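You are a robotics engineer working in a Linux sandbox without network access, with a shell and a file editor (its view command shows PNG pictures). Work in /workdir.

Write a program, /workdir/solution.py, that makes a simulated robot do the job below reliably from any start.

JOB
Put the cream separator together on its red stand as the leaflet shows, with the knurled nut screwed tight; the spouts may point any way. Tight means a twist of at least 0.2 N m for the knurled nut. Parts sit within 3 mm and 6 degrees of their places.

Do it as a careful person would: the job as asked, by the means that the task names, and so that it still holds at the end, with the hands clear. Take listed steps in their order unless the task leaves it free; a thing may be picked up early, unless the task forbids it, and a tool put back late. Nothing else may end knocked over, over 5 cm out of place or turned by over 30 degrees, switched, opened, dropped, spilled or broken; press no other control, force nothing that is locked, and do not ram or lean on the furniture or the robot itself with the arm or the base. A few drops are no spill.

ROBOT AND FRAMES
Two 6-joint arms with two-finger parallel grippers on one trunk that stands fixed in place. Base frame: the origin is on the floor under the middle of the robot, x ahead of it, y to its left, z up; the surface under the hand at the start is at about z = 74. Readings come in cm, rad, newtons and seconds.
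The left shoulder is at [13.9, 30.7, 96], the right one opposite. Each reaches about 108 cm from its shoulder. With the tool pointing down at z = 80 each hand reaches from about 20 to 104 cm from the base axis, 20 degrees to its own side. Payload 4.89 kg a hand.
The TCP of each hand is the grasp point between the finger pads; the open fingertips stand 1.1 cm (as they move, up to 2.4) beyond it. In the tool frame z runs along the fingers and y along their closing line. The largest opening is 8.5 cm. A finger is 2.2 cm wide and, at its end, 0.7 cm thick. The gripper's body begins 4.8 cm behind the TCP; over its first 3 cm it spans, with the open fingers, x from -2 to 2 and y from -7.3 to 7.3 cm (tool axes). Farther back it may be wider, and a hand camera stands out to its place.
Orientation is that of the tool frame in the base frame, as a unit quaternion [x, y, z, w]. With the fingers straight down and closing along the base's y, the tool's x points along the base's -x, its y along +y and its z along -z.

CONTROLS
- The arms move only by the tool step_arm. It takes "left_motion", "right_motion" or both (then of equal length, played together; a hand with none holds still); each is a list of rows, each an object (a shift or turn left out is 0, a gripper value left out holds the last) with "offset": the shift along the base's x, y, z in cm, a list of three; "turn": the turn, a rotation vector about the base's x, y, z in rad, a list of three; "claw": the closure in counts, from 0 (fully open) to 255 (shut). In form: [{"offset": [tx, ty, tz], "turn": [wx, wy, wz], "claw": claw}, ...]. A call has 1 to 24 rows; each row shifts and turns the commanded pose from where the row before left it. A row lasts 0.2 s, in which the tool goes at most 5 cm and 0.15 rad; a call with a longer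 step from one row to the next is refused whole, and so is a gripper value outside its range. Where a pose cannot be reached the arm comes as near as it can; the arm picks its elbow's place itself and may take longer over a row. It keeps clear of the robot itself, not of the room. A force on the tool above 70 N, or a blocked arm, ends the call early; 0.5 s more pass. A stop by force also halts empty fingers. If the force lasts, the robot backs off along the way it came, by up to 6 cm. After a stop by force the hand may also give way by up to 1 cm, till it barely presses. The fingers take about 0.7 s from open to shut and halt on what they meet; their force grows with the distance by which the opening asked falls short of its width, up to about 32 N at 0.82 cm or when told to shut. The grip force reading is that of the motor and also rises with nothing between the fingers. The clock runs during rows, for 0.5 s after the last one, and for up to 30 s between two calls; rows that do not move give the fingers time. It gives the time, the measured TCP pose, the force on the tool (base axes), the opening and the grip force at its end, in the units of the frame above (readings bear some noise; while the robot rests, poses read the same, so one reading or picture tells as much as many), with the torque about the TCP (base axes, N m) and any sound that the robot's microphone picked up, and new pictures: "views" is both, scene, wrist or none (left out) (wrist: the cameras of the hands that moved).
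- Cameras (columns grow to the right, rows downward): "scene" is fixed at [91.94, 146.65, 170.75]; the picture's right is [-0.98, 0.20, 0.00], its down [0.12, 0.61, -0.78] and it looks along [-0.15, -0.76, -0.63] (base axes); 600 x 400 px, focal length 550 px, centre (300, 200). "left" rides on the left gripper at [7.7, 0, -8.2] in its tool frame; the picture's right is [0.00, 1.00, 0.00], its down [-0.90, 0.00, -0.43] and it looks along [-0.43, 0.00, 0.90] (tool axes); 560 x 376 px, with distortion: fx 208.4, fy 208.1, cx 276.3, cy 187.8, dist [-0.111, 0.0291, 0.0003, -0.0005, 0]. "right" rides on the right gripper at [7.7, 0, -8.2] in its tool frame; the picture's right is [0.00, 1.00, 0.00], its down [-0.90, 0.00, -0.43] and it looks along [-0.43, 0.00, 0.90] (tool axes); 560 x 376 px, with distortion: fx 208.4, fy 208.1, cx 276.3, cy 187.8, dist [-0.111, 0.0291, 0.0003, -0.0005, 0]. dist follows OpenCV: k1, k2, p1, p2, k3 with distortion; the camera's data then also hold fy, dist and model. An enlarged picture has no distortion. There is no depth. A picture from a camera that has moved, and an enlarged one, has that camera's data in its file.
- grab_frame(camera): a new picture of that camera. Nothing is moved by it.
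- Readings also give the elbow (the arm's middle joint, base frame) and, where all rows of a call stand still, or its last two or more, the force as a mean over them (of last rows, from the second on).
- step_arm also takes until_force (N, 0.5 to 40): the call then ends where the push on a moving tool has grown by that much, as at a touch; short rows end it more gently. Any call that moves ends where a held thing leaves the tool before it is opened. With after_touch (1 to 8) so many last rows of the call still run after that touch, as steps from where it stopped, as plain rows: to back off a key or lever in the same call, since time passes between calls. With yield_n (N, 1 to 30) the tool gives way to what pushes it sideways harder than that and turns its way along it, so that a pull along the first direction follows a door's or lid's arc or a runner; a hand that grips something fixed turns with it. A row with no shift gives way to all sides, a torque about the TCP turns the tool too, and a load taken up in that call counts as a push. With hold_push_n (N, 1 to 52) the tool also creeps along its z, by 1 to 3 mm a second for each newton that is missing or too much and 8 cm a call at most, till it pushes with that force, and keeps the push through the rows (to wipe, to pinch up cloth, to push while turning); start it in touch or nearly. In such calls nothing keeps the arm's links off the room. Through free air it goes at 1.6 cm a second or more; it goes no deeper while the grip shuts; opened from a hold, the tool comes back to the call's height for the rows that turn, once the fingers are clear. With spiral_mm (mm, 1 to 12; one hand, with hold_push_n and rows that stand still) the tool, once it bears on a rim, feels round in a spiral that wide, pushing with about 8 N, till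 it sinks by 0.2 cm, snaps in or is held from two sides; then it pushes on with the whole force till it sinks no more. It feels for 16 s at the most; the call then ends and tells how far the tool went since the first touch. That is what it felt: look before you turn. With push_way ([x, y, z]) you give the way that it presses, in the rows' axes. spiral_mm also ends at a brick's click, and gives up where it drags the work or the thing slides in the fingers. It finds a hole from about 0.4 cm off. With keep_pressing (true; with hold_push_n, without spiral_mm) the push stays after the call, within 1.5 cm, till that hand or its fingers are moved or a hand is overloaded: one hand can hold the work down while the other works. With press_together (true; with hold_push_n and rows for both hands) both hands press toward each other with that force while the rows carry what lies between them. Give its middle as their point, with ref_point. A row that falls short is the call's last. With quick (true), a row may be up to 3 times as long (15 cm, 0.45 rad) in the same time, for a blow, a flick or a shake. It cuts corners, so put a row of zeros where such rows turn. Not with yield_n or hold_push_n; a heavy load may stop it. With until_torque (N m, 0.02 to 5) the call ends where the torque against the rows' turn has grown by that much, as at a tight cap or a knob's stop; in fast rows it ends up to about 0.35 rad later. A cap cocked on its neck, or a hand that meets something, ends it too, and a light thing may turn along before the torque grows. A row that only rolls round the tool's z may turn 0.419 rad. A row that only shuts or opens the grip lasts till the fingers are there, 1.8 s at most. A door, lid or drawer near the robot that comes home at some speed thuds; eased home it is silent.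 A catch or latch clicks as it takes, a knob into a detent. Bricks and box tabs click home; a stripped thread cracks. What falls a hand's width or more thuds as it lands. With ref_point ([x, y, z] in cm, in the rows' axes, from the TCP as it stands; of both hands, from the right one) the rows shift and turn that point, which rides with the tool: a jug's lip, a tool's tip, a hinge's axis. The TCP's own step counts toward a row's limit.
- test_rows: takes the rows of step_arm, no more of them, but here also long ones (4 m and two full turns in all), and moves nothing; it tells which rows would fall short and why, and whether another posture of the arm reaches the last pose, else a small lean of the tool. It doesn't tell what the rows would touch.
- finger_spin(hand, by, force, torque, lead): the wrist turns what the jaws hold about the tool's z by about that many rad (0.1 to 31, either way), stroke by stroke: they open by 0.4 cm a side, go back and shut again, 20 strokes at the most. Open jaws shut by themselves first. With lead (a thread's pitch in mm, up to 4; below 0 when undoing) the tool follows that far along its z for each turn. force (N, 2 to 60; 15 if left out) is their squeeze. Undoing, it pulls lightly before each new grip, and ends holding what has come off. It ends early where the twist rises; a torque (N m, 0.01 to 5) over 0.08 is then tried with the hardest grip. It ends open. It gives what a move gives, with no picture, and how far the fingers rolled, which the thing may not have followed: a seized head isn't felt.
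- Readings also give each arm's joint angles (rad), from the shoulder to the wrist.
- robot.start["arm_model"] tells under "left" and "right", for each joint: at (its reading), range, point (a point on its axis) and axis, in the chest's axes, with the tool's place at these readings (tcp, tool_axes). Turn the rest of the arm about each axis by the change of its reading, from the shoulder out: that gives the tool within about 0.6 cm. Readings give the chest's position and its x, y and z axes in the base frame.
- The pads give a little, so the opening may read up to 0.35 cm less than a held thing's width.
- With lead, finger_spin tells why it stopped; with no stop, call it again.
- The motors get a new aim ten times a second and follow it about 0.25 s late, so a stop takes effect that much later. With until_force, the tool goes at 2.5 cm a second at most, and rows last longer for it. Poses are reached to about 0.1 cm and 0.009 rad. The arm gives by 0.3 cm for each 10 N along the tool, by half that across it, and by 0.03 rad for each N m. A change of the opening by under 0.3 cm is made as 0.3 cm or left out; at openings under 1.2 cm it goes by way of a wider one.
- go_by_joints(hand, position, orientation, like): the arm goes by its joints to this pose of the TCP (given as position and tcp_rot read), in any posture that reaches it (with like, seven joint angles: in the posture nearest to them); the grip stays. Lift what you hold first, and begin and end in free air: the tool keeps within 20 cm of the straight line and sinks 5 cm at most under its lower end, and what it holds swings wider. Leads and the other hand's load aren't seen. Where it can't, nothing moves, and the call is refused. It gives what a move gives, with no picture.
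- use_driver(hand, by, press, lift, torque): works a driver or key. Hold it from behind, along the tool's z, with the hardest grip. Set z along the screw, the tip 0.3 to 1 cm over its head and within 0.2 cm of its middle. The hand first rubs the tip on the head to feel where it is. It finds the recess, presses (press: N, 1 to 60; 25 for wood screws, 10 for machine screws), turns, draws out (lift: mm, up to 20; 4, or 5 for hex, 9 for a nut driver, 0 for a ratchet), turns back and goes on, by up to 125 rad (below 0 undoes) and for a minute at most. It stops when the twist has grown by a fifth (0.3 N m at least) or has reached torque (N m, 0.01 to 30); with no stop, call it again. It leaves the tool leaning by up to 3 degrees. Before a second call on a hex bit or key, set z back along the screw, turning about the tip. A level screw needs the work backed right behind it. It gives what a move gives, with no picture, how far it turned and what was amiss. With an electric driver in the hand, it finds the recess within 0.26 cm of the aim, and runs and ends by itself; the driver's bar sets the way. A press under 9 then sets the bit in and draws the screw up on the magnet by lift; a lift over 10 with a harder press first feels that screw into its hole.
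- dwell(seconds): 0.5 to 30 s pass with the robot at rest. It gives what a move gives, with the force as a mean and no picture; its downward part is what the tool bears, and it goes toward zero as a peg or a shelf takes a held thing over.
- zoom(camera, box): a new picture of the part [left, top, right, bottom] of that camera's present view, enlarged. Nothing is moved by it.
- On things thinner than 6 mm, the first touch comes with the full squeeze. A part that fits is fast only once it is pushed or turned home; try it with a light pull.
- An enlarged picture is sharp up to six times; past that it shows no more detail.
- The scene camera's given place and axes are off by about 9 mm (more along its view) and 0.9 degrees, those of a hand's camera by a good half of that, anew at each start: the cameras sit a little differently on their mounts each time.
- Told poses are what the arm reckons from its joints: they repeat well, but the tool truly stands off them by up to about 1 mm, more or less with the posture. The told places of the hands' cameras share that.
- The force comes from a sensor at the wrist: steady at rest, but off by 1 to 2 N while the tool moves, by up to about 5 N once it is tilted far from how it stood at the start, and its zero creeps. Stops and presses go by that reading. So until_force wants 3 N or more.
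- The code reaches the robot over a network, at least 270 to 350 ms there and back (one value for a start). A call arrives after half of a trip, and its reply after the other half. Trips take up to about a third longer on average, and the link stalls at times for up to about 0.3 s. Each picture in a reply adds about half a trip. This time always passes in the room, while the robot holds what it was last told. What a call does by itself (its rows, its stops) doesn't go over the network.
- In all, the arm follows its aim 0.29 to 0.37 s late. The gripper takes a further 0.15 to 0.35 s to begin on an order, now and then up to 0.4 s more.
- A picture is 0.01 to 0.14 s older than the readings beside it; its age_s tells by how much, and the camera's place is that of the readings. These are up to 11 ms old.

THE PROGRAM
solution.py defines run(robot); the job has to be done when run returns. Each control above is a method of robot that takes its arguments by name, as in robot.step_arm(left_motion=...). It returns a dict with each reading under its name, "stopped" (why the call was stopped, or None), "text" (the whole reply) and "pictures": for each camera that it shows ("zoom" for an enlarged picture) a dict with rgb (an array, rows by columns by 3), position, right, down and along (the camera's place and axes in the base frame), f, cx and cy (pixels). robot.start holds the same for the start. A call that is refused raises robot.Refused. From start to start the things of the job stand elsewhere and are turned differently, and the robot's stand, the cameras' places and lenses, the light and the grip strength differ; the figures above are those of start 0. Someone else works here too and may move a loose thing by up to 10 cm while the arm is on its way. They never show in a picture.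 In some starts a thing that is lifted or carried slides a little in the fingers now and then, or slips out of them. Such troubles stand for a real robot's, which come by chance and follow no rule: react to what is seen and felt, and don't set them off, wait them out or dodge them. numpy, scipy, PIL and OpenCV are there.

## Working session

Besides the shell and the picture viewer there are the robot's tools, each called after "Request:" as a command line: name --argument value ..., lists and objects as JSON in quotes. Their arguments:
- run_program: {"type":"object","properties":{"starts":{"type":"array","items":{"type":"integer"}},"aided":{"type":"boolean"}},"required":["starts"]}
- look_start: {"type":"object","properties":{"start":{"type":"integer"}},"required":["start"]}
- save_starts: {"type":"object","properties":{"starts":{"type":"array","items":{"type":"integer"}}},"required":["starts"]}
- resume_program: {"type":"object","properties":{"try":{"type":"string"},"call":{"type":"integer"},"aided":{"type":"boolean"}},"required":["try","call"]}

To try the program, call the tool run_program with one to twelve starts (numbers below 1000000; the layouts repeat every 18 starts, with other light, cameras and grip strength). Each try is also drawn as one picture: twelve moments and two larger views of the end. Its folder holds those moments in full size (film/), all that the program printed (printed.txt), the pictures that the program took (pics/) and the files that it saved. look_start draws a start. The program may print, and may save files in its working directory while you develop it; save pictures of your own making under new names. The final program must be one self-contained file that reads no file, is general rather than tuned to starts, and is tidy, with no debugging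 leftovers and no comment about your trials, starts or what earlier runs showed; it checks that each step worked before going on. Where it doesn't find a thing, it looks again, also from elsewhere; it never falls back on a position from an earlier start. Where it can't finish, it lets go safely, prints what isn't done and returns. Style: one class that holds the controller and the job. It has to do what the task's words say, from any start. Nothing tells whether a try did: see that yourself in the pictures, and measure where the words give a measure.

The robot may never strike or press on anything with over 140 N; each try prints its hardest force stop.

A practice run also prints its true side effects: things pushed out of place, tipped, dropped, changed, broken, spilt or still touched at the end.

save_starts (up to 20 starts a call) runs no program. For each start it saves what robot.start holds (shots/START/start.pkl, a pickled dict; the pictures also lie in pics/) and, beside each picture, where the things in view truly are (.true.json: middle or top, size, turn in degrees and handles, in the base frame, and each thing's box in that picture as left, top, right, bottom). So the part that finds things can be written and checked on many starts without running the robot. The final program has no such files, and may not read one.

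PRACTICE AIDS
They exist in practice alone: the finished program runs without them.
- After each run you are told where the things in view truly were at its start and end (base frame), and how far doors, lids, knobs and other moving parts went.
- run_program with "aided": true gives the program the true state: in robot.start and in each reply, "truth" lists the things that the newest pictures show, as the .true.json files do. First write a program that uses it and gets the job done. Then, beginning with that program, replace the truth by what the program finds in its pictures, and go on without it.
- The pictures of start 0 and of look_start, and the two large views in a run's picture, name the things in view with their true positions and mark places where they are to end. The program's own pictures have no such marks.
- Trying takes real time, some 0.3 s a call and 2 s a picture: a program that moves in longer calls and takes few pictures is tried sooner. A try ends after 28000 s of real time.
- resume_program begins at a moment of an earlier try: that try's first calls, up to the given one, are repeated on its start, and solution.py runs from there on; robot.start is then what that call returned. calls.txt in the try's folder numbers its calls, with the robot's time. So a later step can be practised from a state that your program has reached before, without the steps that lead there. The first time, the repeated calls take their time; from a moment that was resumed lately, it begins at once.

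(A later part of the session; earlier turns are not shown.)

```bash
cd /workdir; cat src/c_motion.py
```

```text
    # ------------------------------------------------------------------ the arms and what is in their way

    def shoulder(self, hand):
        return np.add(self.robot.start['arm_model'][hand]['point'][0], self.robot.start['chest position'])

    def arm(self, tools, hand, gap):
        """For tool frames: balls round the arm (the fingers' first), their radii, the slack in
        reach (below 0: out of reach) and the yaw that the joints' turns add up to."""
        base = self.shoulder(hand)
        side = np.sign(base[1])
        along = tools[:, :3, 2]
        head = tools[:, :3, 3] - 24.2 * along
        distance = norm(head[:, :2] - base[:2])
        heading = (np.arctan2(head[:, 1] - base[1], head[:, 0] - base[0]) +
                   side * np.arcsin(np.minimum(13.4 / distance, 1)))
        out, left = circle(1, 0, heading), circle(1, 0, heading + np.pi / 2)
        inward, link = -side * left, unit(np.cross(along, left))
        wrist = head - 10 * link
        forward, upward = ((wrist - base) * out).sum(1), wrist[:, 2] - base[2]
        span = np.hypot(forward, upward)
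        rise = np.arctan2(upward, forward) + np.arccos(np.clip((span ** 2 + 269.6) / (85 * span), -1, 1))
        elbow = base + 42.5 * (np.cos(rise)[:, None] * out + np.sin(rise)[:, None] * UP)
        roll = np.arctan2((np.cross(link, tools[:, :3, 0]) * along).sum(1), -(link * tools[:, :3, 0]).sum(1))
        slack = np.min([80.6 - span, forward - np.interp(upward, (0, 10), (20, 12)), 20 * (2.95 - np.abs(roll)),
                        40 * (.9 - np.abs((along * left).sum(1)))], 0)
        half, tip = gap / 2, fingertip(gap)
        own = [(0, way * y, z, r) for way in (1, -1) for y, z, r in (
            (half + .4, tip - 1.1, 1.2), (half + .7, tip - 3.3, 1.5), (half + 1.3, tip - 6.2, 2.2), (4.2, -8, 2.5))]
        own += [(0, 0, -10, 4), (8.2, 0, -9.3, 2.4), (-4.2, 0, -10.3, 2.8)]
        own += [(0, 0, z, 4.3) for z in (-14.5, -19, -23, -26)]
        own = np.array(own)
        joint = wrist - 12.7 * inward
        links = [(wrist + 5 * link, 4.3), (wrist - link, 4.3), (wrist - 6 * inward, 4.3),
                 (joint - 2 * inward, 4.2), (joint + 2 * inward, 4.2), (elbow, 6.2), (elbow + 13.8 * inward, 6.5)]
        links += [(joint + share * (elbow - joint), 4.2) for share in np.arange(.12, .9, .125)]
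        links += [(base + 13.8 * inward + share * (elbow - base), 5.8) for share in (.25, .5, .75)]
        balls = np.concatenate([carry(tools, own[:, :3]), np.stack([ball for ball, _ in links], 1)], 1)
        return balls, np.r_[own[:, 3], [radius for _, radius in links]], slack, heading + roll

    def poses_of(self, tools, hand):
        upright = tools[:, :3, :3] @ DOWN
        lean = swing(upright[:, :, 2])
        twist = spin(-lean) @ upright
        yaw = np.arctan2(twist[:, 1, 0], twist[:, 0, 0])
        lean = np.einsum('nij,nj->ni', spin(-yaw[:, None] * UP), lean)
        yaw += 2 * np.pi * np.round((self.arm(tools, hand, 0)[3] - yaw) / (2 * np.pi))
        return np.c_[tools[:, :3, 3], yaw, lean[:, :2]]

    def posts(self, near, holders):
        """Upright cylinders (x, y, radius, top, may the fingers touch it) round all that stands about."""
        posts = [(70, 0, 999, self.table, bool(near))]
        posts += [(*post, any(norm(thing.pose[:2, 3] - post[:2]) < holders for thing in near)) for post in self.holders]
        for thing in self.stack + self.waiting:
            touch = any(thing is other for other in near)
            radii, heights = np.transpose(PARTS[thing.kind]['outline'])
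            body = radii > .6 * radii.max()
            levels = [(radii.max(), heights[body].max()), (radii[~body].max(initial=0) * .7, heights.max())]
            for radius, height in levels + [(radii.max(), 0)] * int(thing.pose[2, 2] < .95):
                x, y, z = carry(thing.pose, height * UP[None])[0]
                posts.append((x, y, radius, z + radius * norm(thing.pose[:2, 2]), touch))
            if 'pipe' in PARTS[thing.kind]:
                height, length = PARTS[thing.kind]['pipe']
                posts += [(x, y, .75, z + .9, False)
                          for x, y, z in carry(thing.pose, circle(np.linspace(6.4, length - .5, 4), height, 0))]
        if self.leaflet is None:
            posts.append((110, 0, 82, self.table + LEAFLET[2], False))
        else:
            beside = frame(self.stack[0].pose[:3, 3], self.leaflet[:3, :3])
            crank = [(x, 7.5, 0) for x in range(-2, 10, 2)] + [(8, 9.5, 0), (8, 11.5, 0)]
            posts += [(x, y, 1.4, self.table + 10.5, False) for x, y, _ in carry(beside, np.array(crank))]
            posts.append((*beside[:2, 3], 8.5, self.table + 1.5, False))
        return np.array(posts, float)

    @staticmethod
    def hull(kind):
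        """Points round a part, in its frame."""
        radius, height = extent(kind)
        angles = np.arange(16) * np.pi / 8
        points = [circle(radius, 0, angles), circle(radius, height, angles), np.zeros((1, 3))]
        if 'pipe' in PARTS[kind]:
            height, length = PARTS[kind]['pipe']
            points.append(circle(np.linspace(7, length + .5, 4), height - .7, 0))
        return np.vstack(points)

    def clearance(self, tools, hand, gap, load=None, near=(), holders=2):
        """For each tool frame, the room round arm and load points; below 0 also when out of reach.

        Fingers and load may touch the things in near, and the holders within that distance of them.
        """
        balls, radii, slack, _ = self.arm(tools, hand, gap)
        touching = np.arange(len(radii)) < 9
        if load is not None:
            balls = np.concatenate([balls, load], 1)
            radii, touching = np.r_[radii, np.zeros(load.shape[1])], np.r_[touching, np.ones(load.shape[1], bool)]
        posts = self.posts(near, holders)
        beside = np.hypot(balls[..., :1] - posts[:, 0], balls[..., 1:2] - posts[:, 1]) - posts[:, 2]
        above = balls[..., 2:] - posts[:, 3]
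        room = np.where((beside > 0) & (above > 0), np.hypot(beside, above), np.maximum(beside, above))
        room = np.where(touching[:, None] & (posts[:, 4] > 0), 99, room).min(2)
        if self.leaflet is not None:
            half, back, high = LEAFLET
            x, y, z = np.moveaxis(carry(np.linalg.inv(self.leaflet), balls), -1, 0)
            front, top = (z * back - y * high) / np.hypot(back, high), z - high
            at_edge = (y < back) & ((y - back) * back + top * high > 0)
            across = np.where(at_edge, np.hypot(y - back, top), np.maximum(np.maximum(front, top), y - 38))
            past = np.abs(x) - half
            room = np.minimum(room, np.where((across > 0) & (past > 0), np.hypot(across, past),
                                             np.maximum(across, past)) - .5)
        other = self.helper if hand == self.hand else self.hand
        others, sizes, _, _ = self.arm(self.tool(other)[None], other, self.gap(other))
        squares = np.square(balls).sum(-1)[..., None] + np.square(others[0]).sum(-1) - 2 * balls @ others[0].T
        room = np.minimum(room, (np.sqrt(np.abs(squares)) - sizes).min(2))
        for goal in self.unreached:
            slack[norm(carry(tools, np.eye(3) * -12) - carry(goal, np.eye(3) * -12)).max(1) < 3] = -1
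        return np.where(slack < 0, slack - 9, (room - radii).min(1))

    @staticmethod
    def between(corners, pace):
        """Poses along straight stretches between these, at most this share of a full row apart."""
        poses = [corners[0][None]]
        for start, end in zip(corners, corners[1:]):
            step = end - start
            rows = max(norm(step[:3]) / 4.8, (abs(step[3]) + norm(step[4:])) / .146)
            poses.append(np.linspace(start, end, int(np.ceil(rows / pace - 1e-6)) + 1)[1:])
        return np.vstack(poses)

    def route(self, goal, hand, gap):
        """The corners of a short and clear way from where a hand is to a tool frame."""
        start, end = self.poses_of(np.stack([self.tool(hand), goal]), hand)
        load = carry(self.held.grip, self.hull(self.held.kind)) if self.held and hand == self.hand else None

        def room(poses):
            tools = tool_frames(poses)
            return self.clearance(tools, hand, gap, None if load is None else carry(tools, load))

        def lack(way):
            """How much room is wanting along a way; less is asked near ends that have little."""
            poses = self.between(way, .4)
            wanted = [free + .3 * norm(poses[:, :3] - pose[:3]) - .1 for free, pose in zip(ends, (start, end))]
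            return np.maximum(np.minimum(3, np.minimum(*wanted)) - room(poses), 0)[1:]

        ends = np.maximum(room(np.stack([start, end])), 0)
        if not lack([start, end]).any():
            return [start, end]
        aside = unit(np.cross(UP, end[:3] - start[:3]))
        levels = [min(start[2], end[2]) + 3] + [max(start[2], end[2]) + more for more in (0, 4, 9, 15, 22, 30)]
        ways = []
        for level, draw, bend in itertools.product(levels, (0, 7, 16), (0, 10, -10, 22, -22)):
            first, last = start.copy(), end.copy()
            for corner in (first, last):
                home = self.shoulder(hand)[:2] - corner[:2]
                corner[:2] += unit(home) * np.clip(norm(home) - 70, 0, draw)
                corner[2] = max(corner[2], level)
            ways.append(np.array([start, first, (first + last) / 2 + np.r_[bend * aside, 0, 0, 0], last, end]))
        ways.sort(key=lambda way: len(self.between(way, .25)) + .5 * way[:, 2].max())
        best, least = None, np.inf
        for count in range(len(ways) + 900):
            way = ways[count] if count < len(ways) else best + np.outer(
                np.eye(5)[self.random.integers(1, 4)],
                self.random.normal(size=6) * (5, 5, 5, .3, .1, .1) * self.random.choice([.3, 1, 2]))
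            cost = norm(lack(way))
            if cost < least:
                best, least = way, cost
            if least < (.3 if count > len(ways) else 1e-6):
                break
        if lack(best).max() > 2:
            raise RuntimeError('there is no clear way for the %s hand' % hand)
        return best

    # ------------------------------------------------------------------ moving

    def play(self, rows, hand=None, **options):
        """Plays rows, in as many calls as it takes. Returns why it was stopped, if it was."""
        for first in range(0, len(rows), 24):
            self.state = self.robot.step_arm(**{(hand or self.hand) + '_motion': rows[first:first + 24]}, **options)
            if self.state['stopped']:
                break
        return self.state['stopped']

    @staticmethod
    def counts(gap):
        return int(np.clip(round(255 * (1 - gap / 8.5)), 0, 255))

    def rows_along(self, corners, pace=1.):
        tools = tool_frames(self.between(corners, pace))
        turns = tools[1:, :3, :3] @ np.swapaxes(tools[:-1, :3, :3], 1, 2)
        return [{'offset': offset.tolist(), 'turn': Rotation.from_matrix(turn).as_rotvec().tolist()}
                for offset, turn in zip(np.diff(tools[:, :3, 3], axis=0), turns)]

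    def rows_to(self, goal, hand=None, pace=1.):
        hand = hand or self.hand
        return self.rows_along(self.poses_of(np.stack([self.tool(hand), goal]), hand), pace)

    @staticmethod
    def rows_by(shift, step):
        count = max(1, int(np.ceil(norm(shift) / step)))
        return [{'offset': (np.asarray(shift) / count).tolist()} for _ in range(count)]

    def travel(self, goal, hand=None, gap=None):
        """Goes through free air to a tool frame, setting empty fingers to this opening on the way."""
        hand = hand or self.hand
        for _ in range(3):
            rows = self.rows_along(self.route(goal, hand, max(gap or 0, self.gap(hand))), .7 if self.held else 1.)
            if gap is not None:
                rows = [{**(rows or [{}])[0], 'claw': self.counts(gap)}] + rows[1:] + [{}] * (4 - len(rows))
            stopped = self.play(rows, hand)
            self.check_hold()
            miss = np.linalg.inv(goal) @ self.tool(hand)
            if norm(miss[:3, 3]) < .5 and np.trace(miss[:3, :3]) > 2.998:
                return
            if stopped:
                self.play(self.rows_by(3 * UP, 1.5), hand)
        self.unreached.append(goal)
        raise RuntimeError('the %s hand did not get where it should' % hand)

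    def check_hold(self):
        """Raises when the part that should be in the fingers is gone, and notes where to look for it."""
        thing = self.held
        if thing is None or self.gap() > max(np.multiply(thing.hold[3], (.4, 1)) - (0, .9)):
            return
        self.held = None
        pose = self.tool() @ thing.grip
        back = (thing.pose - pose)[:3, 3] * (1, 1, 0)
        self.lost_at[thing.kind] = pose[:3, 3] + unit(back) * min(norm(back) / 2, 5)
        if norm((thing.goal - pose)[:2, 3]) < 4:
            thing.pose = frame(thing.goal[:3, 3], upright(pose))
            self.waiting.append(thing)
        raise RuntimeError('the %s slipped from the fingers' % thing.kind)

    def strain(self, room):
        """The cost of having only so much room."""
        return np.where(room < .3, 999 - room, 2 * np.square(np.maximum(3.5 - room, 0)))

    def aim_at(self, point, distance):
        """Takes the camera to where it sees a point from about this far, clear of the shut fingers."""
        home = point[:2] - self.shoulder(self.hand)[:2]
        turns, tilts, factors = combinations((0, .6, -.6, 1.3, -1.3), np.arange(5) * .2, (1, 1.25, 1.6)).T
        poses = np.c_[np.tile(point, (len(turns), 1)), np.arctan2(home[1], home[0]) + turns, 0 * tilts, -tilts]
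        tools = tool_frames(poses) @ frame(np.outer(factors * distance, (.23, 0, -1)) - (5.8, 0, 0))
        costs = np.abs(turns) + 5 * tilts + 4 * factors + self.strain(self.clearance(tools, self.hand, 0))
        self.travel(tools[np.argmin(costs)], gap=0)

    def look_at(self, point, distance=34.):
        """A wide and an enlarged view of the table round a point."""
        self.aim_at(point, distance)
        rows, columns = self.robot.start['pictures'][self.hand]['rgb'].shape[:2]
        return [self.wide_view(), self.zoom([.2 * columns, .08 * rows, .8 * columns, .68 * rows])]

    # ------------------------------------------------------------------ grips

    @staticmethod
    def grips(radius, low, high, width, tilts, flare=0.):
        """Tool frames in a part's frame that pinch it, tilted about the closing line; and those tilts."""
        pad = combinations(np.linspace(-1.1, 1.1, 12), [0], fingertip(width) - np.linspace(0, 2.4, 13))
        found = []
        for tilt, side in itertools.product(tilts, (1, -1) if radius else (1,)):
            axes = spin([0, -tilt, 0]) @ DOWN
            x, _, z = (pad @ axes.T).T
            middle = x[z <= z.min() + high - low].mean()
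            wall = frame([0, side * radius, low], spin([-side * flare, 0, 0]))
            found.append((wall @ frame([-middle, 0, -z.min()], axes), tilt))
        return [np.array(column) for column in zip(*found)]

    @staticmethod
    def pinch_of(kind, grips):
        """For tool frames in a part's frame: frames in the middle of the pinch, with y along the closing line."""
        radius, low, high, _, _ = PARTS[kind]['grip']
        across = unit(grips[:, :3, 1] * (1, 1, 0))
        side = np.sign((across * grips[:, :3, 3]).sum(1, keepdims=True))
        return frame(radius * side * across + UP * (low + high) / 2) @ turned(np.arctan2(-across[:, 0], across[:, 1]))

    def seat_of(self, kind):
        """The frame of the place where the next part belongs."""
        guide = next(thing for thing in self.stack if thing.kind == PARTS[kind]['onto'])
        height = PARTS[kind]['seat'] + DISC_PITCH * sum(thing.kind == kind == 'skimming disc' for thing in self.stack)
        place = carry(guide.pose, UP[None] * extent(guide.kind)[1] * .8)[0, :2]
        if is_wide(kind):     # these parts have play, which must not add up
            place = (place + self.stack[0].pose[:2, 3]) / 2
        return frame([*place, self.table + height])

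    def over_stand(self, pose):
        return norm(pose[:2, 3] - self.stack[0].pose[:2, 3]) < 4

    def top_at(self, pose):
        """How high the stack or the holder at a part's place reaches."""
        tops = [top for x, y, _, top in self.holders if np.hypot(x - pose[0, 3], y - pose[1, 3]) < 2]
        if self.over_stand(pose):
            tops += [thing.pose[2, 3] + extent(thing.kind)[1] for thing in self.stack]
        return max(tops + [pose[2, 3] + .5])

    def clear_of(self, pose):
        """The shift that lifts a part from this place, clear of what it sits on."""
        return UP * (self.top_at(pose) + 2.5 - pose[2, 3])

    def rise_over(self, kind, pose):
        """The shift that lifts the fingers from their grip on a part, to look at it from clear above."""
        top = max(extent(kind)[1], self.top_at(pose) - pose[2, 3] if self.over_stand(pose) else 0)
        return UP * (top - PARTS[kind]['grip'][1] + (5.5 if 'disc' in kind else 4))

    def at_rest(self, kind, pose):
        """Whether a part stands upright and as high as it does while it waits for its turn."""
        return abs(pose[2, 3] - self.table - PARTS[kind]['rest']) < .3 and pose[2, 2] > np.cos(.08)

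    def ways_to_take(self, thing):
        """Tool frames in a waiting part's frame, by tilt and by turn; their tilts; and the room they have."""
        kind, pose = thing.kind, thing.pose
        radius, low, high, width, opening = hold_for(kind, pose)
        flare = PARTS[kind].get('flare', 0)
        if pose[2, 2] < .6:
            past = 1.1 if extent(kind)[0] < width / 2 + .1 else .2     # a wider end would meet the fingers
            tilts = np.outer((1, -1), np.arange(.45, min(tilt_of(pose) + past, np.pi), .15)).ravel()
        elif kind == 'rubber ring':
            tilts = (-.8, .8)
        else:
            tilts = (0, -.2, -.4, -.6, -.8, .2, .4) + ((-.95, .6, .8) if radius else ())
        grips, tilts = self.grips(radius, low, high, width, tilts, flare)
        level = np.arctan2(pose[2, 1], pose[2, 0]) if pose[2, 2] < np.cos(.05) else 0
        tools = pose @ (turned(TURNS + level)[None] @ grips[:, None]).reshape(-1, 4, 4)
        near = [thing] + (self.stack if self.over_stand(pose) else [])
        if 'holder' in PARTS[kind] and self.at_rest(kind, pose):
            room = self.clearance(tools, self.hand, opening, near=near)
        else:
            tips = carry(tools, combinations((1.1, -1.1), (width / 2, -width / 2), [fingertip(width)]))
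            tools[:, 2, 3] += np.maximum(max(lowest(kind, pose), self.table) - .1 - tips[..., 2].min(1), 0)
            room, lenient = (self.clearance(tools, self.hand, opening, near=near, holders=reach) for reach in (2, 12))
            room = np.maximum(room, np.minimum(lenient, 1 + room / 6))
        room = np.minimum(room, self.clearance(frame(self.rise_over(kind, pose)) @ tools, self.hand, opening))
        skewed = np.abs(np.abs(tools[:, 2, 1]) - flare) > (.35 if kind == 'rubber ring' else .08)
        room[skewed | (tools[:, 2, 2] > -.3)] = -9
        return np.linalg.inv(pose) @ tools, tilts, room.reshape(len(tilts), -1)

    def plan_grip(self, thing):
        """The best tool frame in a part's frame for taking it, and whether it can go to its goal in that grip."""
        kind, hand, near = thing.kind, self.hand, self.stack + [thing]
        radius, _, _, width, opening = thing.hold
        grips, tilts, room = self.ways_to_take(thing)
        takes, gives, over = thing.pose @ grips, thing.goal @ grips, frame(self.clear_of(thing.goal))
        load = np.tile(carry(over @ thing.goal, self.hull(kind)[:33]), (len(gives), 1, 1))
        take_costs = self.strain(room)
        give_costs = self.strain(np.minimum(self.clearance(gives, hand, opening, near=near),
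                                            self.clearance(over @ gives, hand, width, load, near))).reshape(room.shape)
        if kind == 'rubber ring' and self.at_rest(kind, thing.pose):
            rest = min((holder[:2] for holder in self.holders), key=lambda place: norm(thing.pose[:2, 3] - place))
            walls = (thing.pose @ self.pinch_of(kind, grips))[:, :2, 3]
            take_costs += 12 * np.square((walls - rest) @ thing.pose[:2, 1]).reshape(room.shape)
        take_yaws, give_yaws = (self.poses_of(tools, hand)[:, 3].reshape(room.shape) for tools in (takes, gives))
        now = self.poses_of(self.tool()[None], hand)[0, 3]
        leaning = np.where(tilts > 0, 30, 14) * np.abs(tilts) + (0 if radius else 30) * (tilts != 0)
        take_costs += 1.5 * np.abs(take_yaws - now) + leaning[:, None]
        give_costs = (give_costs[:, None] + 2 * np.abs(give_yaws[:, None] - take_yaws[..., None])).min(2)
        give_costs[(np.abs(tilts) > 1.1) | (thing.hold != PARTS[kind]['grip'])] = 999
        total = take_costs + np.minimum(give_costs, 200)
        if total.min() > 900:
            self.doubt(thing, 'out of reach')
        best = np.argmin(total + self.random.uniform(0, .5, room.shape))
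        return grips[best], give_costs.flat[best] < 200

    def plan_seating(self, turns):
        """The tool frame that holds the part upright at its goal, turned by the best of these angles."""
        thing = self.held
        now = self.tool() @ thing.grip
        parts = frame(thing.goal[:3, 3]) @ turned(turns) @ frame([0, 0, 0], upright(now))
        tools = parts @ np.linalg.inv(thing.grip)
        room = np.minimum(*(self.clearance(lift @ tools, self.hand, thing.hold[4],
                                           carry(lift @ parts, self.hull(thing.kind)), self.stack + [thing])
                            for lift in (np.eye(4), frame(self.clear_of(thing.goal)))))
        yaws = self.poses_of(np.concatenate([self.tool()[None], tools]), self.hand)[:, 3]
        return tools[np.argmin(self.strain(room) + 2 * np.abs(yaws[1:] - yaws[0]))]

    def plan_laying(self):
        """The frame in which the held part is best let go over free table, and whether it will stand there.

        It is turned as far upright as the arm allows. Where it would not tip onto its foot, it is laid
        as it lay before, with room for a tilted hand at its top end.
        """
        thing = self.held
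        (radius, height), hull, opening = extent(thing.kind), self.hull(thing.kind), thing.hold[4]
        turns, tilts, lifts = combinations(TURNS[::2], np.arange(-12, 13) * .1, (.3, 1.3, 2.3)).T
        axes = spin(np.outer(turns, UP)) @ spin(np.outer(tilts, (0, 1, 0))) @ DOWN @ thing.grip[:3, :3]
        leans, headings = tilt_of(axes), np.arctan2(axes[:, 1, 2], axes[:, 0, 2])
        stands = leans < np.arctan(2.2 * radius / height) - .25
        costs = 8 * lifts + np.where(stands, 30 * leans, 100 + 200 * np.abs(leans - tilt_of(thing.pose)))
        found = []
        for first, second in itertools.combinations_with_replacement(self.homes.values(), 2):
            spot = np.r_[(first + second)[:2, 3] / 2, self.table]
            if all(norm(spot[:2] - holder[:2]) > 10 for holder in self.holders):
                parts = frame(spot + np.outer(lifts, UP)) @ laid(thing.kind, axes)
                tools = parts @ np.linalg.inv(thing.grip)
                again = tool_frames(np.c_[tools[:, :3, 3], headings, 0 * tilts, 0 * tilts + .75])
                room = np.minimum(self.clearance(frame(4 * (UP - tools[:, :3, 2])) @ tools, self.hand, opening),
                                  self.clearance(tools, self.hand, opening, carry(parts, hull), [thing]))
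                total = costs + self.strain(room) + .1 * norm(spot - self.tool()[:3, 3])
                total += ~stands * np.minimum(self.strain(self.clearance(again, self.hand, 4, near=[thing])), 99)
                found.append((total.min(), parts[total.argmin()], stands[total.argmin()]))
        cost, part, stands = min(found, key=lambda entry: entry[0], default=(999, None, None))
        if cost > 900:
            raise LookupError('there is no room to lay the %s down' % thing.kind)
        return part, stands
```

```bash
cd /workdir; sed -n 1,330p src/d_job.py
```

```text
    # ------------------------------------------------------------------ getting to know the table

    def survey(self):
        """Finds the stand, the leaflet and the parts, and measures how the hand camera sits."""
        start = [self.view_of(picture, camera) for camera, picture in self.robot.start['pictures'].items()]
        foot, _ = self.spot_stand(start)
        self.hand, self.helper = sorted(('left', 'right'), key=lambda hand: norm(self.shoulder(hand) - foot))
        self.park(self.helper)
        out = unit((foot - self.shoulder(self.hand)) * (1, 1, 0))
        views = []
        for ahead, aside in ((-14, 0), (10, 0), (0, 25), (0, -25), (-35, 0)):
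            views += self.look_at(foot + ahead * out + aside * np.cross(UP, out))
            place, redness = self.spot_stand(views[::2])
            if len(views) >= 4 and redness > .8:
                break
        else:
            raise RuntimeError('the red stand is nowhere to be seen')
        self.stack = [SimpleNamespace(kind='stand', pose=frame(place))]
        self.find_leaflet(start + views[::2])
        views += self.look_at(carry(self.leaflet, np.array([[-30., -14, 0]]))[0])
        self.measure_stand()
        for point in ((36, -24, 0), (36, 0, 0)):
            views += self.look_at(carry(self.leaflet, np.array([point], float))[0])
        self.find_leaflet(views[::2])
        self.recognise(views)
        for point in ((-38, 4, 0), (45, 12, 0), (0, -32, 0), (-35, -30, 0), (50, -30, 0)):
            if self.missing():
                views += self.look_at(carry(self.leaflet, np.array([point], float))[0])
                self.recognise(views[-6:])
        for thing in self.waiting:
            self.homes[thing.kind] = thing.pose
            if 'holder' in PARTS[thing.kind]:
                radius, height = PARTS[thing.kind]['holder']
                self.holders.append((*thing.pose[:2, 3], radius, self.table + height))

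    def park(self, hand):
        """Takes a hand out of the way, to its own side."""
        shoulder = self.shoulder(hand)
        self.travel(frame(shoulder + (42, 7 * np.sign(shoulder[1]), 19), DOWN), hand)

    def measure_stand(self):
        """Looks at the stand from near and far and from several sides, to calibrate the camera on it."""
        views = []
        for attempt in range(2):
            stand = self.stack[0].pose
            out = unit(stand[:2, 3] - self.shoulder(self.hand)[:2])
            heading = np.arctan2(out[1], out[0])
            for height, turn, aside in ((33, .4, 12), (19, 1.4, 0), (14.5, 0, 0), (19, -1.4, 0)):
                yaw = heading + turn + .3 * attempt
                point = stand[:3, 3] + circle(aside, height, yaw + np.pi / 2)
                self.travel(tool_frames(np.r_[point, yaw, 0, 0]), gap=8.5)
                views.append(self.close_view('stand', stand))
            if self.calibrate(views):
                return
            self.mount_error, self.table = np.zeros(6), TABLE
            self.stack[0].pose = frame(self.spot_stand(views + self.look_at(stand[:3, 3]))[0])
        raise RuntimeError('the stand could not be measured')

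    def search(self, kind):
        """The nearest waiting part of a kind. If one is missing, looks where it was lost, then everywhere."""
        around = np.r_[self.lost_at.get(kind, self.stack[0].pose[:3, 3])[:2], self.table]
        places = [(36, -24, 0), (36, 2, 0), (5, -28, 0), (-28, -22, 0), (-35, 0, 0)]
        views = []
        for point in (around, around + (-5, 6, 0), around + (-5, -6, 0), *carry(self.leaflet, np.array(places, float))):
            if kind in self.missing():
                views += self.look_at(point, 22 if len(views) < 6 else 27)
                self.recognise(views[-4:], fallen=True)
        for point in self.suspects(kind, views) if kind in self.missing() else ():
            if kind in self.missing():
                self.spot_fallen(kind, np.r_[point[:2], self.table])
        known = [thing for thing in self.waiting if thing.kind == kind]
        if not known:
            doubted, self.empty_places = self.empty_places, []
            raise (RuntimeError if doubted else LookupError)('the %s is nowhere to be seen' % kind)
        return min(known, key=lambda thing: norm(thing.pose[:2, 3] - self.stack[0].pose[:2, 3]) -
                   99 * (not self.at_rest(kind, thing.pose)))

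    def spot_fallen(self, kind, around):
        """Looks at a place from three sides and adds a part that lies near it to the waiting ones."""
        views = [self.without_known(self.look_at(around + shift, 22)[1]) for shift in circle(6, 0, TURNS[4::8])]
        pose, quality = self.fit_fallen(kind, around, 4, views)
        if self.likeness(kind, pose, quality, views) > .35:
            self.waiting.append(SimpleNamespace(kind=kind, pose=self.with_heading(kind, pose, views)))

    # ------------------------------------------------------------------ taking a part

    def forget(self, thing):
        self.waiting = [other for other in self.waiting if other is not thing]

    def doubt(self, thing, reason):
        """Drops what is known of a waiting part, so that it is searched for, and raises."""
        self.forget(thing)
        self.lost_at.setdefault(thing.kind, thing.pose[:3, 3])
        self.empty_places.append(middle_of(thing.kind, thing.pose))
        raise RuntimeError('the %s is %s' % (thing.kind, reason))

    def locate(self, thing, views, spread):
        """Measures a waiting part anew and tells how far from its known place it is."""
        kind, before = thing.kind, thing.pose
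        resting, on_table = self.at_rest(kind, before), not self.over_stand(before)
        pose, quality = self.fit(kind, before, views, (spread, spread, .03, 0, 0, 0))
        if quality < .6 or not resting:
            fits = [self.fit(kind, before, views, (spread, spread, .4, .12, .12, 0), tries=9000)]
            if on_table and not resting and fits[0][1] < .75:
                fits.append(self.fit_fallen(kind, middle_of(kind, before), 2.4, views))
            askew, better = max(fits, key=lambda fit: fit[1])
            if better > max(quality + .05, .55):
                pose, quality = askew, better
        if quality < .4 or quality < .6 and on_table and self.tint_match(kind, pose, views) < .05:
            self.doubt(thing, 'not where it was')
        for level in self.table + np.array([0, PARTS[kind]['rest']]):
            if pose[2, 2] > np.cos(.08) and .1 < abs(pose[2, 3] - level) < .5:
                flat, fair = self.fit(kind, frame([*pose[:2, 3], level], upright(pose)), views, (.2, .2, 0, 0, 0, 0))
                pose = flat if fair > quality - .15 else pose
        if kind == 'rubber ring' and not resting:
            pose = self.with_heading(kind, pose, views)
        if kind not in self.missing():
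            self.lost_at.pop(kind, None)
        thing.pose = pose
        return norm(pose[:3, 3] - before[:3, 3]) + 8 * norm(pose[:3, :3] - before[:3, :3]).max()

    def take(self, thing, place):
        """Looks at a waiting part from just above, pinches it so that it can go to a place, and lifts it."""
        kind, thing.goal = thing.kind, place
        for _ in range(3):
            if 'pipe' in PARTS[kind]:
                self.bring_near(thing)
            thing.hold, rise = hold_for(kind, thing.pose), self.rise_over(kind, thing.pose)
            width, opening = thing.hold[3:]
            grip, thing.direct = self.plan_grip(thing)
            self.travel(frame(rise) @ thing.pose @ grip, gap=opening)
            if self.locate(thing, [self.close_view(kind, thing.pose)], .5) < 1:
                break
        else:
            self.doubt(thing, 'not clearly seen')
        pose = thing.pose
        goal = pose @ grip
        self.play(self.rows_to(frame(rise) @ goal, pace=.5))
        if self.play(self.rows_by(goal[:3, 3] - self.tool()[:3, 3], 1.5), until_force=8):
            if self.tool()[2, 3] > goal[2, 3] + .25:
                self.play(self.rows_by(rise, 3))
                self.unreached.append(goal)
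                raise RuntimeError('the fingers met something over the %s' % kind)
        back = np.linalg.inv(self.tool())
        pinch = pose @ self.pinch_of(kind, grip[None])[0]
        self.play([{'claw': self.counts(width - 1)}])
        if not max(.5 * width - .1, width - .6) < self.gap() < width + .45:
            self.release(opening, rise)
            raise RuntimeError('the fingers did not close on the %s' % kind)
        self.forget(thing)
        thing.grip, thing.pinch, self.held = back @ pose, back @ pinch, thing
        self.play([{'claw': 255, **row} for row in self.rows_by(self.clear_of(pose), 1.5)])
        self.check_hold()

    def release(self, opening, shift, hand=None):
        if (hand or self.hand) == self.hand:
            self.held = None
        self.play([{'claw': self.counts(opening)}, {}] + self.rows_by(shift, 2.5), hand)

    # ------------------------------------------------------------------ a spout that stands too far off

    def bring_near(self, spout):
        """Looks at a spout, and moves it by its pipe for as long as the fingers can't get at its wall."""
        for _ in range(5):
            views = self.look_at(spout.pose[:3, 3] + 3 * UP, 22)
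            self.locate(spout, views, 1)
            spout.pose = self.with_heading(spout.kind, spout.pose, views)
            if self.over_stand(spout.pose) or self.ways_to_take(spout)[2].max() > 1:
                return
            pinch, room = self.pipe_pinch(spout, spout.pose)
            if room > 1.2:
                self.drag(spout, pinch)
            else:
                self.swing_pipe(spout)

    def room_without(self, thing, tools, gap, **options):
        """The room at tool frames, were this waiting part not there."""
        waiting = self.waiting
        self.forget(thing)
        room = self.clearance(tools, self.hand, gap, **options)
        self.waiting = waiting
        return room

    def pipe_pinch(self, spout, pose):
        """The roomiest tool frame that pinches the end of a spout's pipe at this place, and its room."""
        height, length = PARTS[spout.kind]['pipe']
        angles = combinations(np.arange(-1.1, 1.11, .07), np.arange(-.3, .91, .07), (0, np.pi))
        tools = pose @ frame([length - 1.4, 0, height], Rotation.from_euler('XYZ', angles).as_matrix() @ DOWN)
        tools = tools @ frame([0, 0, -1.5])
        room = np.minimum(*(self.room_without(spout, tools @ frame(-back * UP), 4.5) for back in (0, 4)))
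        return tools[np.argmax(room)], room.max()

    def drag(self, spout, pinch):
        """Pulls a spout by its pipe over the table, to where its wall can be pinched."""
        start = spout.pose
        shifts = circle(np.array([6., 8, 10, 12, 14])[:, None], 0, TURNS).reshape(-1, 3)
        costs = 0
        for share in (.4, .7, 1):
            moves = frame(share * shifts)
            room = self.room_without(spout, moves @ pinch, 4.5, near=[spout],
                                     load=carry(moves @ start, self.hull(spout.kind)))
            costs = np.maximum(costs, self.strain(room))
        for index in np.flatnonzero(costs < 900):
            spout.pose = frame(shifts[index]) @ start
            costs[index] += 2 * np.square(max(4 - self.ways_to_take(spout)[2].max(), 0))
        spout.pose, shift = start, shifts[np.argmin(costs)]
        if costs.min() > 900:
            raise RuntimeError('there is no room to pull the %s nearer' % spout.kind)
        back = -4 * pinch[:3, 2]
        self.travel(frame(back) @ pinch, gap=4.5)
        self.play(self.rows_by(-back, 1), until_force=8)
        self.play([{'claw': 255}])
        if self.gap() > .6:
            before = self.tool()[:3, 3]
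            self.play(self.rows_by(shift, 1), until_force=15)
            spout.pose = frame((self.tool()[:3, 3] - before) * (1, 1, 0)) @ start
        self.release(4.5, back)

    def swing_pipe(self, spout):
        """Turns a spout's pipe into reach by pushing it with the tap plug, and puts the plug back."""
        height, length = PARTS[spout.kind]['pipe']

        def swung(angle):
            """A spout that is pushed at its pipe turns about a point behind its middle."""
            return spout.pose @ frame([-3, 0, 0]) @ turned(angle) @ frame([3, 0, 0])

        angle = max((.4, .6, .8, 1, 1.3, -.4, -.6, -.8, -1, -1.3),
                    key=lambda angle: self.pipe_pinch(spout, swung(angle))[1] - .5 * abs(angle))
        points = carry(swung(np.linspace(-.21 * np.sign(angle), angle - .12 * np.sign(angle), 5)),
                       np.array([[length - 1.8, 0, height]]))[:, 0]
        plug = self.search('tap plug')
        self.take(plug, self.homes.get(plug.kind, plug.pose))
        way = self.plan_sweep(spout, [points[0] + 3.2 * UP, *points, points[-1] + 3.2 * UP])
        if way is not None:
            self.travel(way[0])
            if not self.play(self.rows_along(self.poses_of(way[:-1], self.hand), .15), until_force=9):
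                spout.pose = swung(angle)
            self.play(self.rows_by(3.2 * UP, 1.5))
        self.put_back()
        if way is None:
            raise LookupError('the %s is out of reach' % spout.kind)

    def plan_sweep(self, spout, points):
        """Tool frames that lead the held plug's lower end through these points, if there is room."""
        leans = combinations(np.arange(-20, 21) * .05, np.arange(-20, 21) * .05, [0])
        leans = leans[norm(leans) < 1]
        best, least = None, 900
        for turn in TURNS[::4]:
            tools = [frame(point, spin(leans)) @ turned(turn) @ frame(-.9 * UP) @ np.linalg.inv(self.held.grip)
                     for point in points]
            costs = [self.strain(self.room_without(spout, choices, 1.8)) + 200 * np.maximum(norm(leans) - .7, 0)
                     for choices in tools]
            changes = 300 * np.square(leans[:, None] - leans).sum(-1)
            for index in range(len(points) - 2, -1, -1):
                costs[index] += (changes + costs[index + 1]).min(1)
            picks = [np.argmin(costs[0])]
            for cost in costs[1:]:
                picks.append(np.argmin(changes[picks[-1]] + cost))
            if costs[0].min() < least:
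                best, least = np.array([choices[pick] for choices, pick in zip(tools, picks)]), costs[0].min()
        return best

    # ------------------------------------------------------------------ fitting a part

    def bodies(self):
        return [(thing.kind, thing.pose) for thing in self.stack]

    def measure_held(self):
        """Measures how the held part sits in the fingers."""
        thing, tool = self.held, self.tool()
        pose = tool @ thing.grip
        view = self.close_view(thing.kind, pose)
        sag = 0 if thing.hold[0] == 0 else .04 if thing.kind == 'rubber ring' else .08
        spread = np.array((.25, .06 + 1.5 * sag, .1 + sag, .015 + sag, .05, .02))
        pinch = tool @ thing.pinch
        pose, quality = self.fit(thing.kind, pose, [view], spread, pinch)
        if quality < .5:
            pose, quality = max((pose, quality), self.fit(thing.kind, tool @ thing.grip, [view, self.wide_view()],
                                                          3 * spread, pinch, tries=9000), key=lambda fit: fit[1])
        self.check_hold()
        if quality > .3:
            thing.grip = np.linalg.inv(tool) @ pose

    def lower(self, distance, force, slow=1.3):
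        """Lowers the hand, the last stretch slowly, till it meets this force. Tells whether it did."""
        slow = min(distance, slow)
        rows = self.rows_by(-UP * (distance - slow), 1.5) + self.rows_by(-UP * slow, max(.14, slow / 18))
        stopped = self.play(rows, until_force=force)
        self.check_hold()
        return bool(stopped)

    def height_left(self):
        """How high the held part is over its goal."""
        return (self.tool() @ self.held.grip)[2, 3] - self.held.goal[2, 3]

    def hover(self, height):
        """Brings the held part exactly over its goal, this high."""
        for _ in range(4):
            miss = (self.held.goal - self.tool() @ self.held.grip)[:3, 3] + height * UP
            if norm(miss * (1, 1, .2)) > .04:
                self.play(self.rows_by(miss, 1))
        self.check_hold()

    def enter_tube(self):
        """Lines the held plug's foot up with the tank's tube, both seen in one picture, and pushes it in."""
        plug = self.held
        self.hover(6.3)
        view = self.close_view('tube', plug.goal)
        foot, quality = self.fit('plug foot', self.tool() @ plug.grip, [view], (.12, .12, 0, 0, 0, 0))
        if quality > .2:
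            plug.grip = np.linalg.inv(self.tool()) @ foot
        tube, quality = self.fit('tube', plug.goal, [view], (.2, .2, 0, 0, 0, 0), others=[(plug.kind, foot)])
        if quality > .4:
            plug.goal = tube
        self.hover(2.2)
        self.lower(self.height_left() + .5, 12, 2.7)
        if self.height_left() > 1.55:
            self.play([{}] * 4, hold_push_n=12, spiral_mm=3, push_way=[0, 0, -1])
        self.measure_held()
        return self.height_left() < 1.55

    def set_down(self):
        """Lowers the held part from over its goal. Tells whether it gets there."""
        kind, seat = self.held.kind, self.held.goal
        if kind == 'tap plug' and self.over_stand(seat):
            return self.enter_tube()
        short = self.release_height(kind, seat)
        touched = self.lower(self.height_left() - short + (0 if short else .5), 5)
        return not touched or self.height_left() < max(short + SLACK, 1.1 if kind == 'knurled nut' else .5)
```

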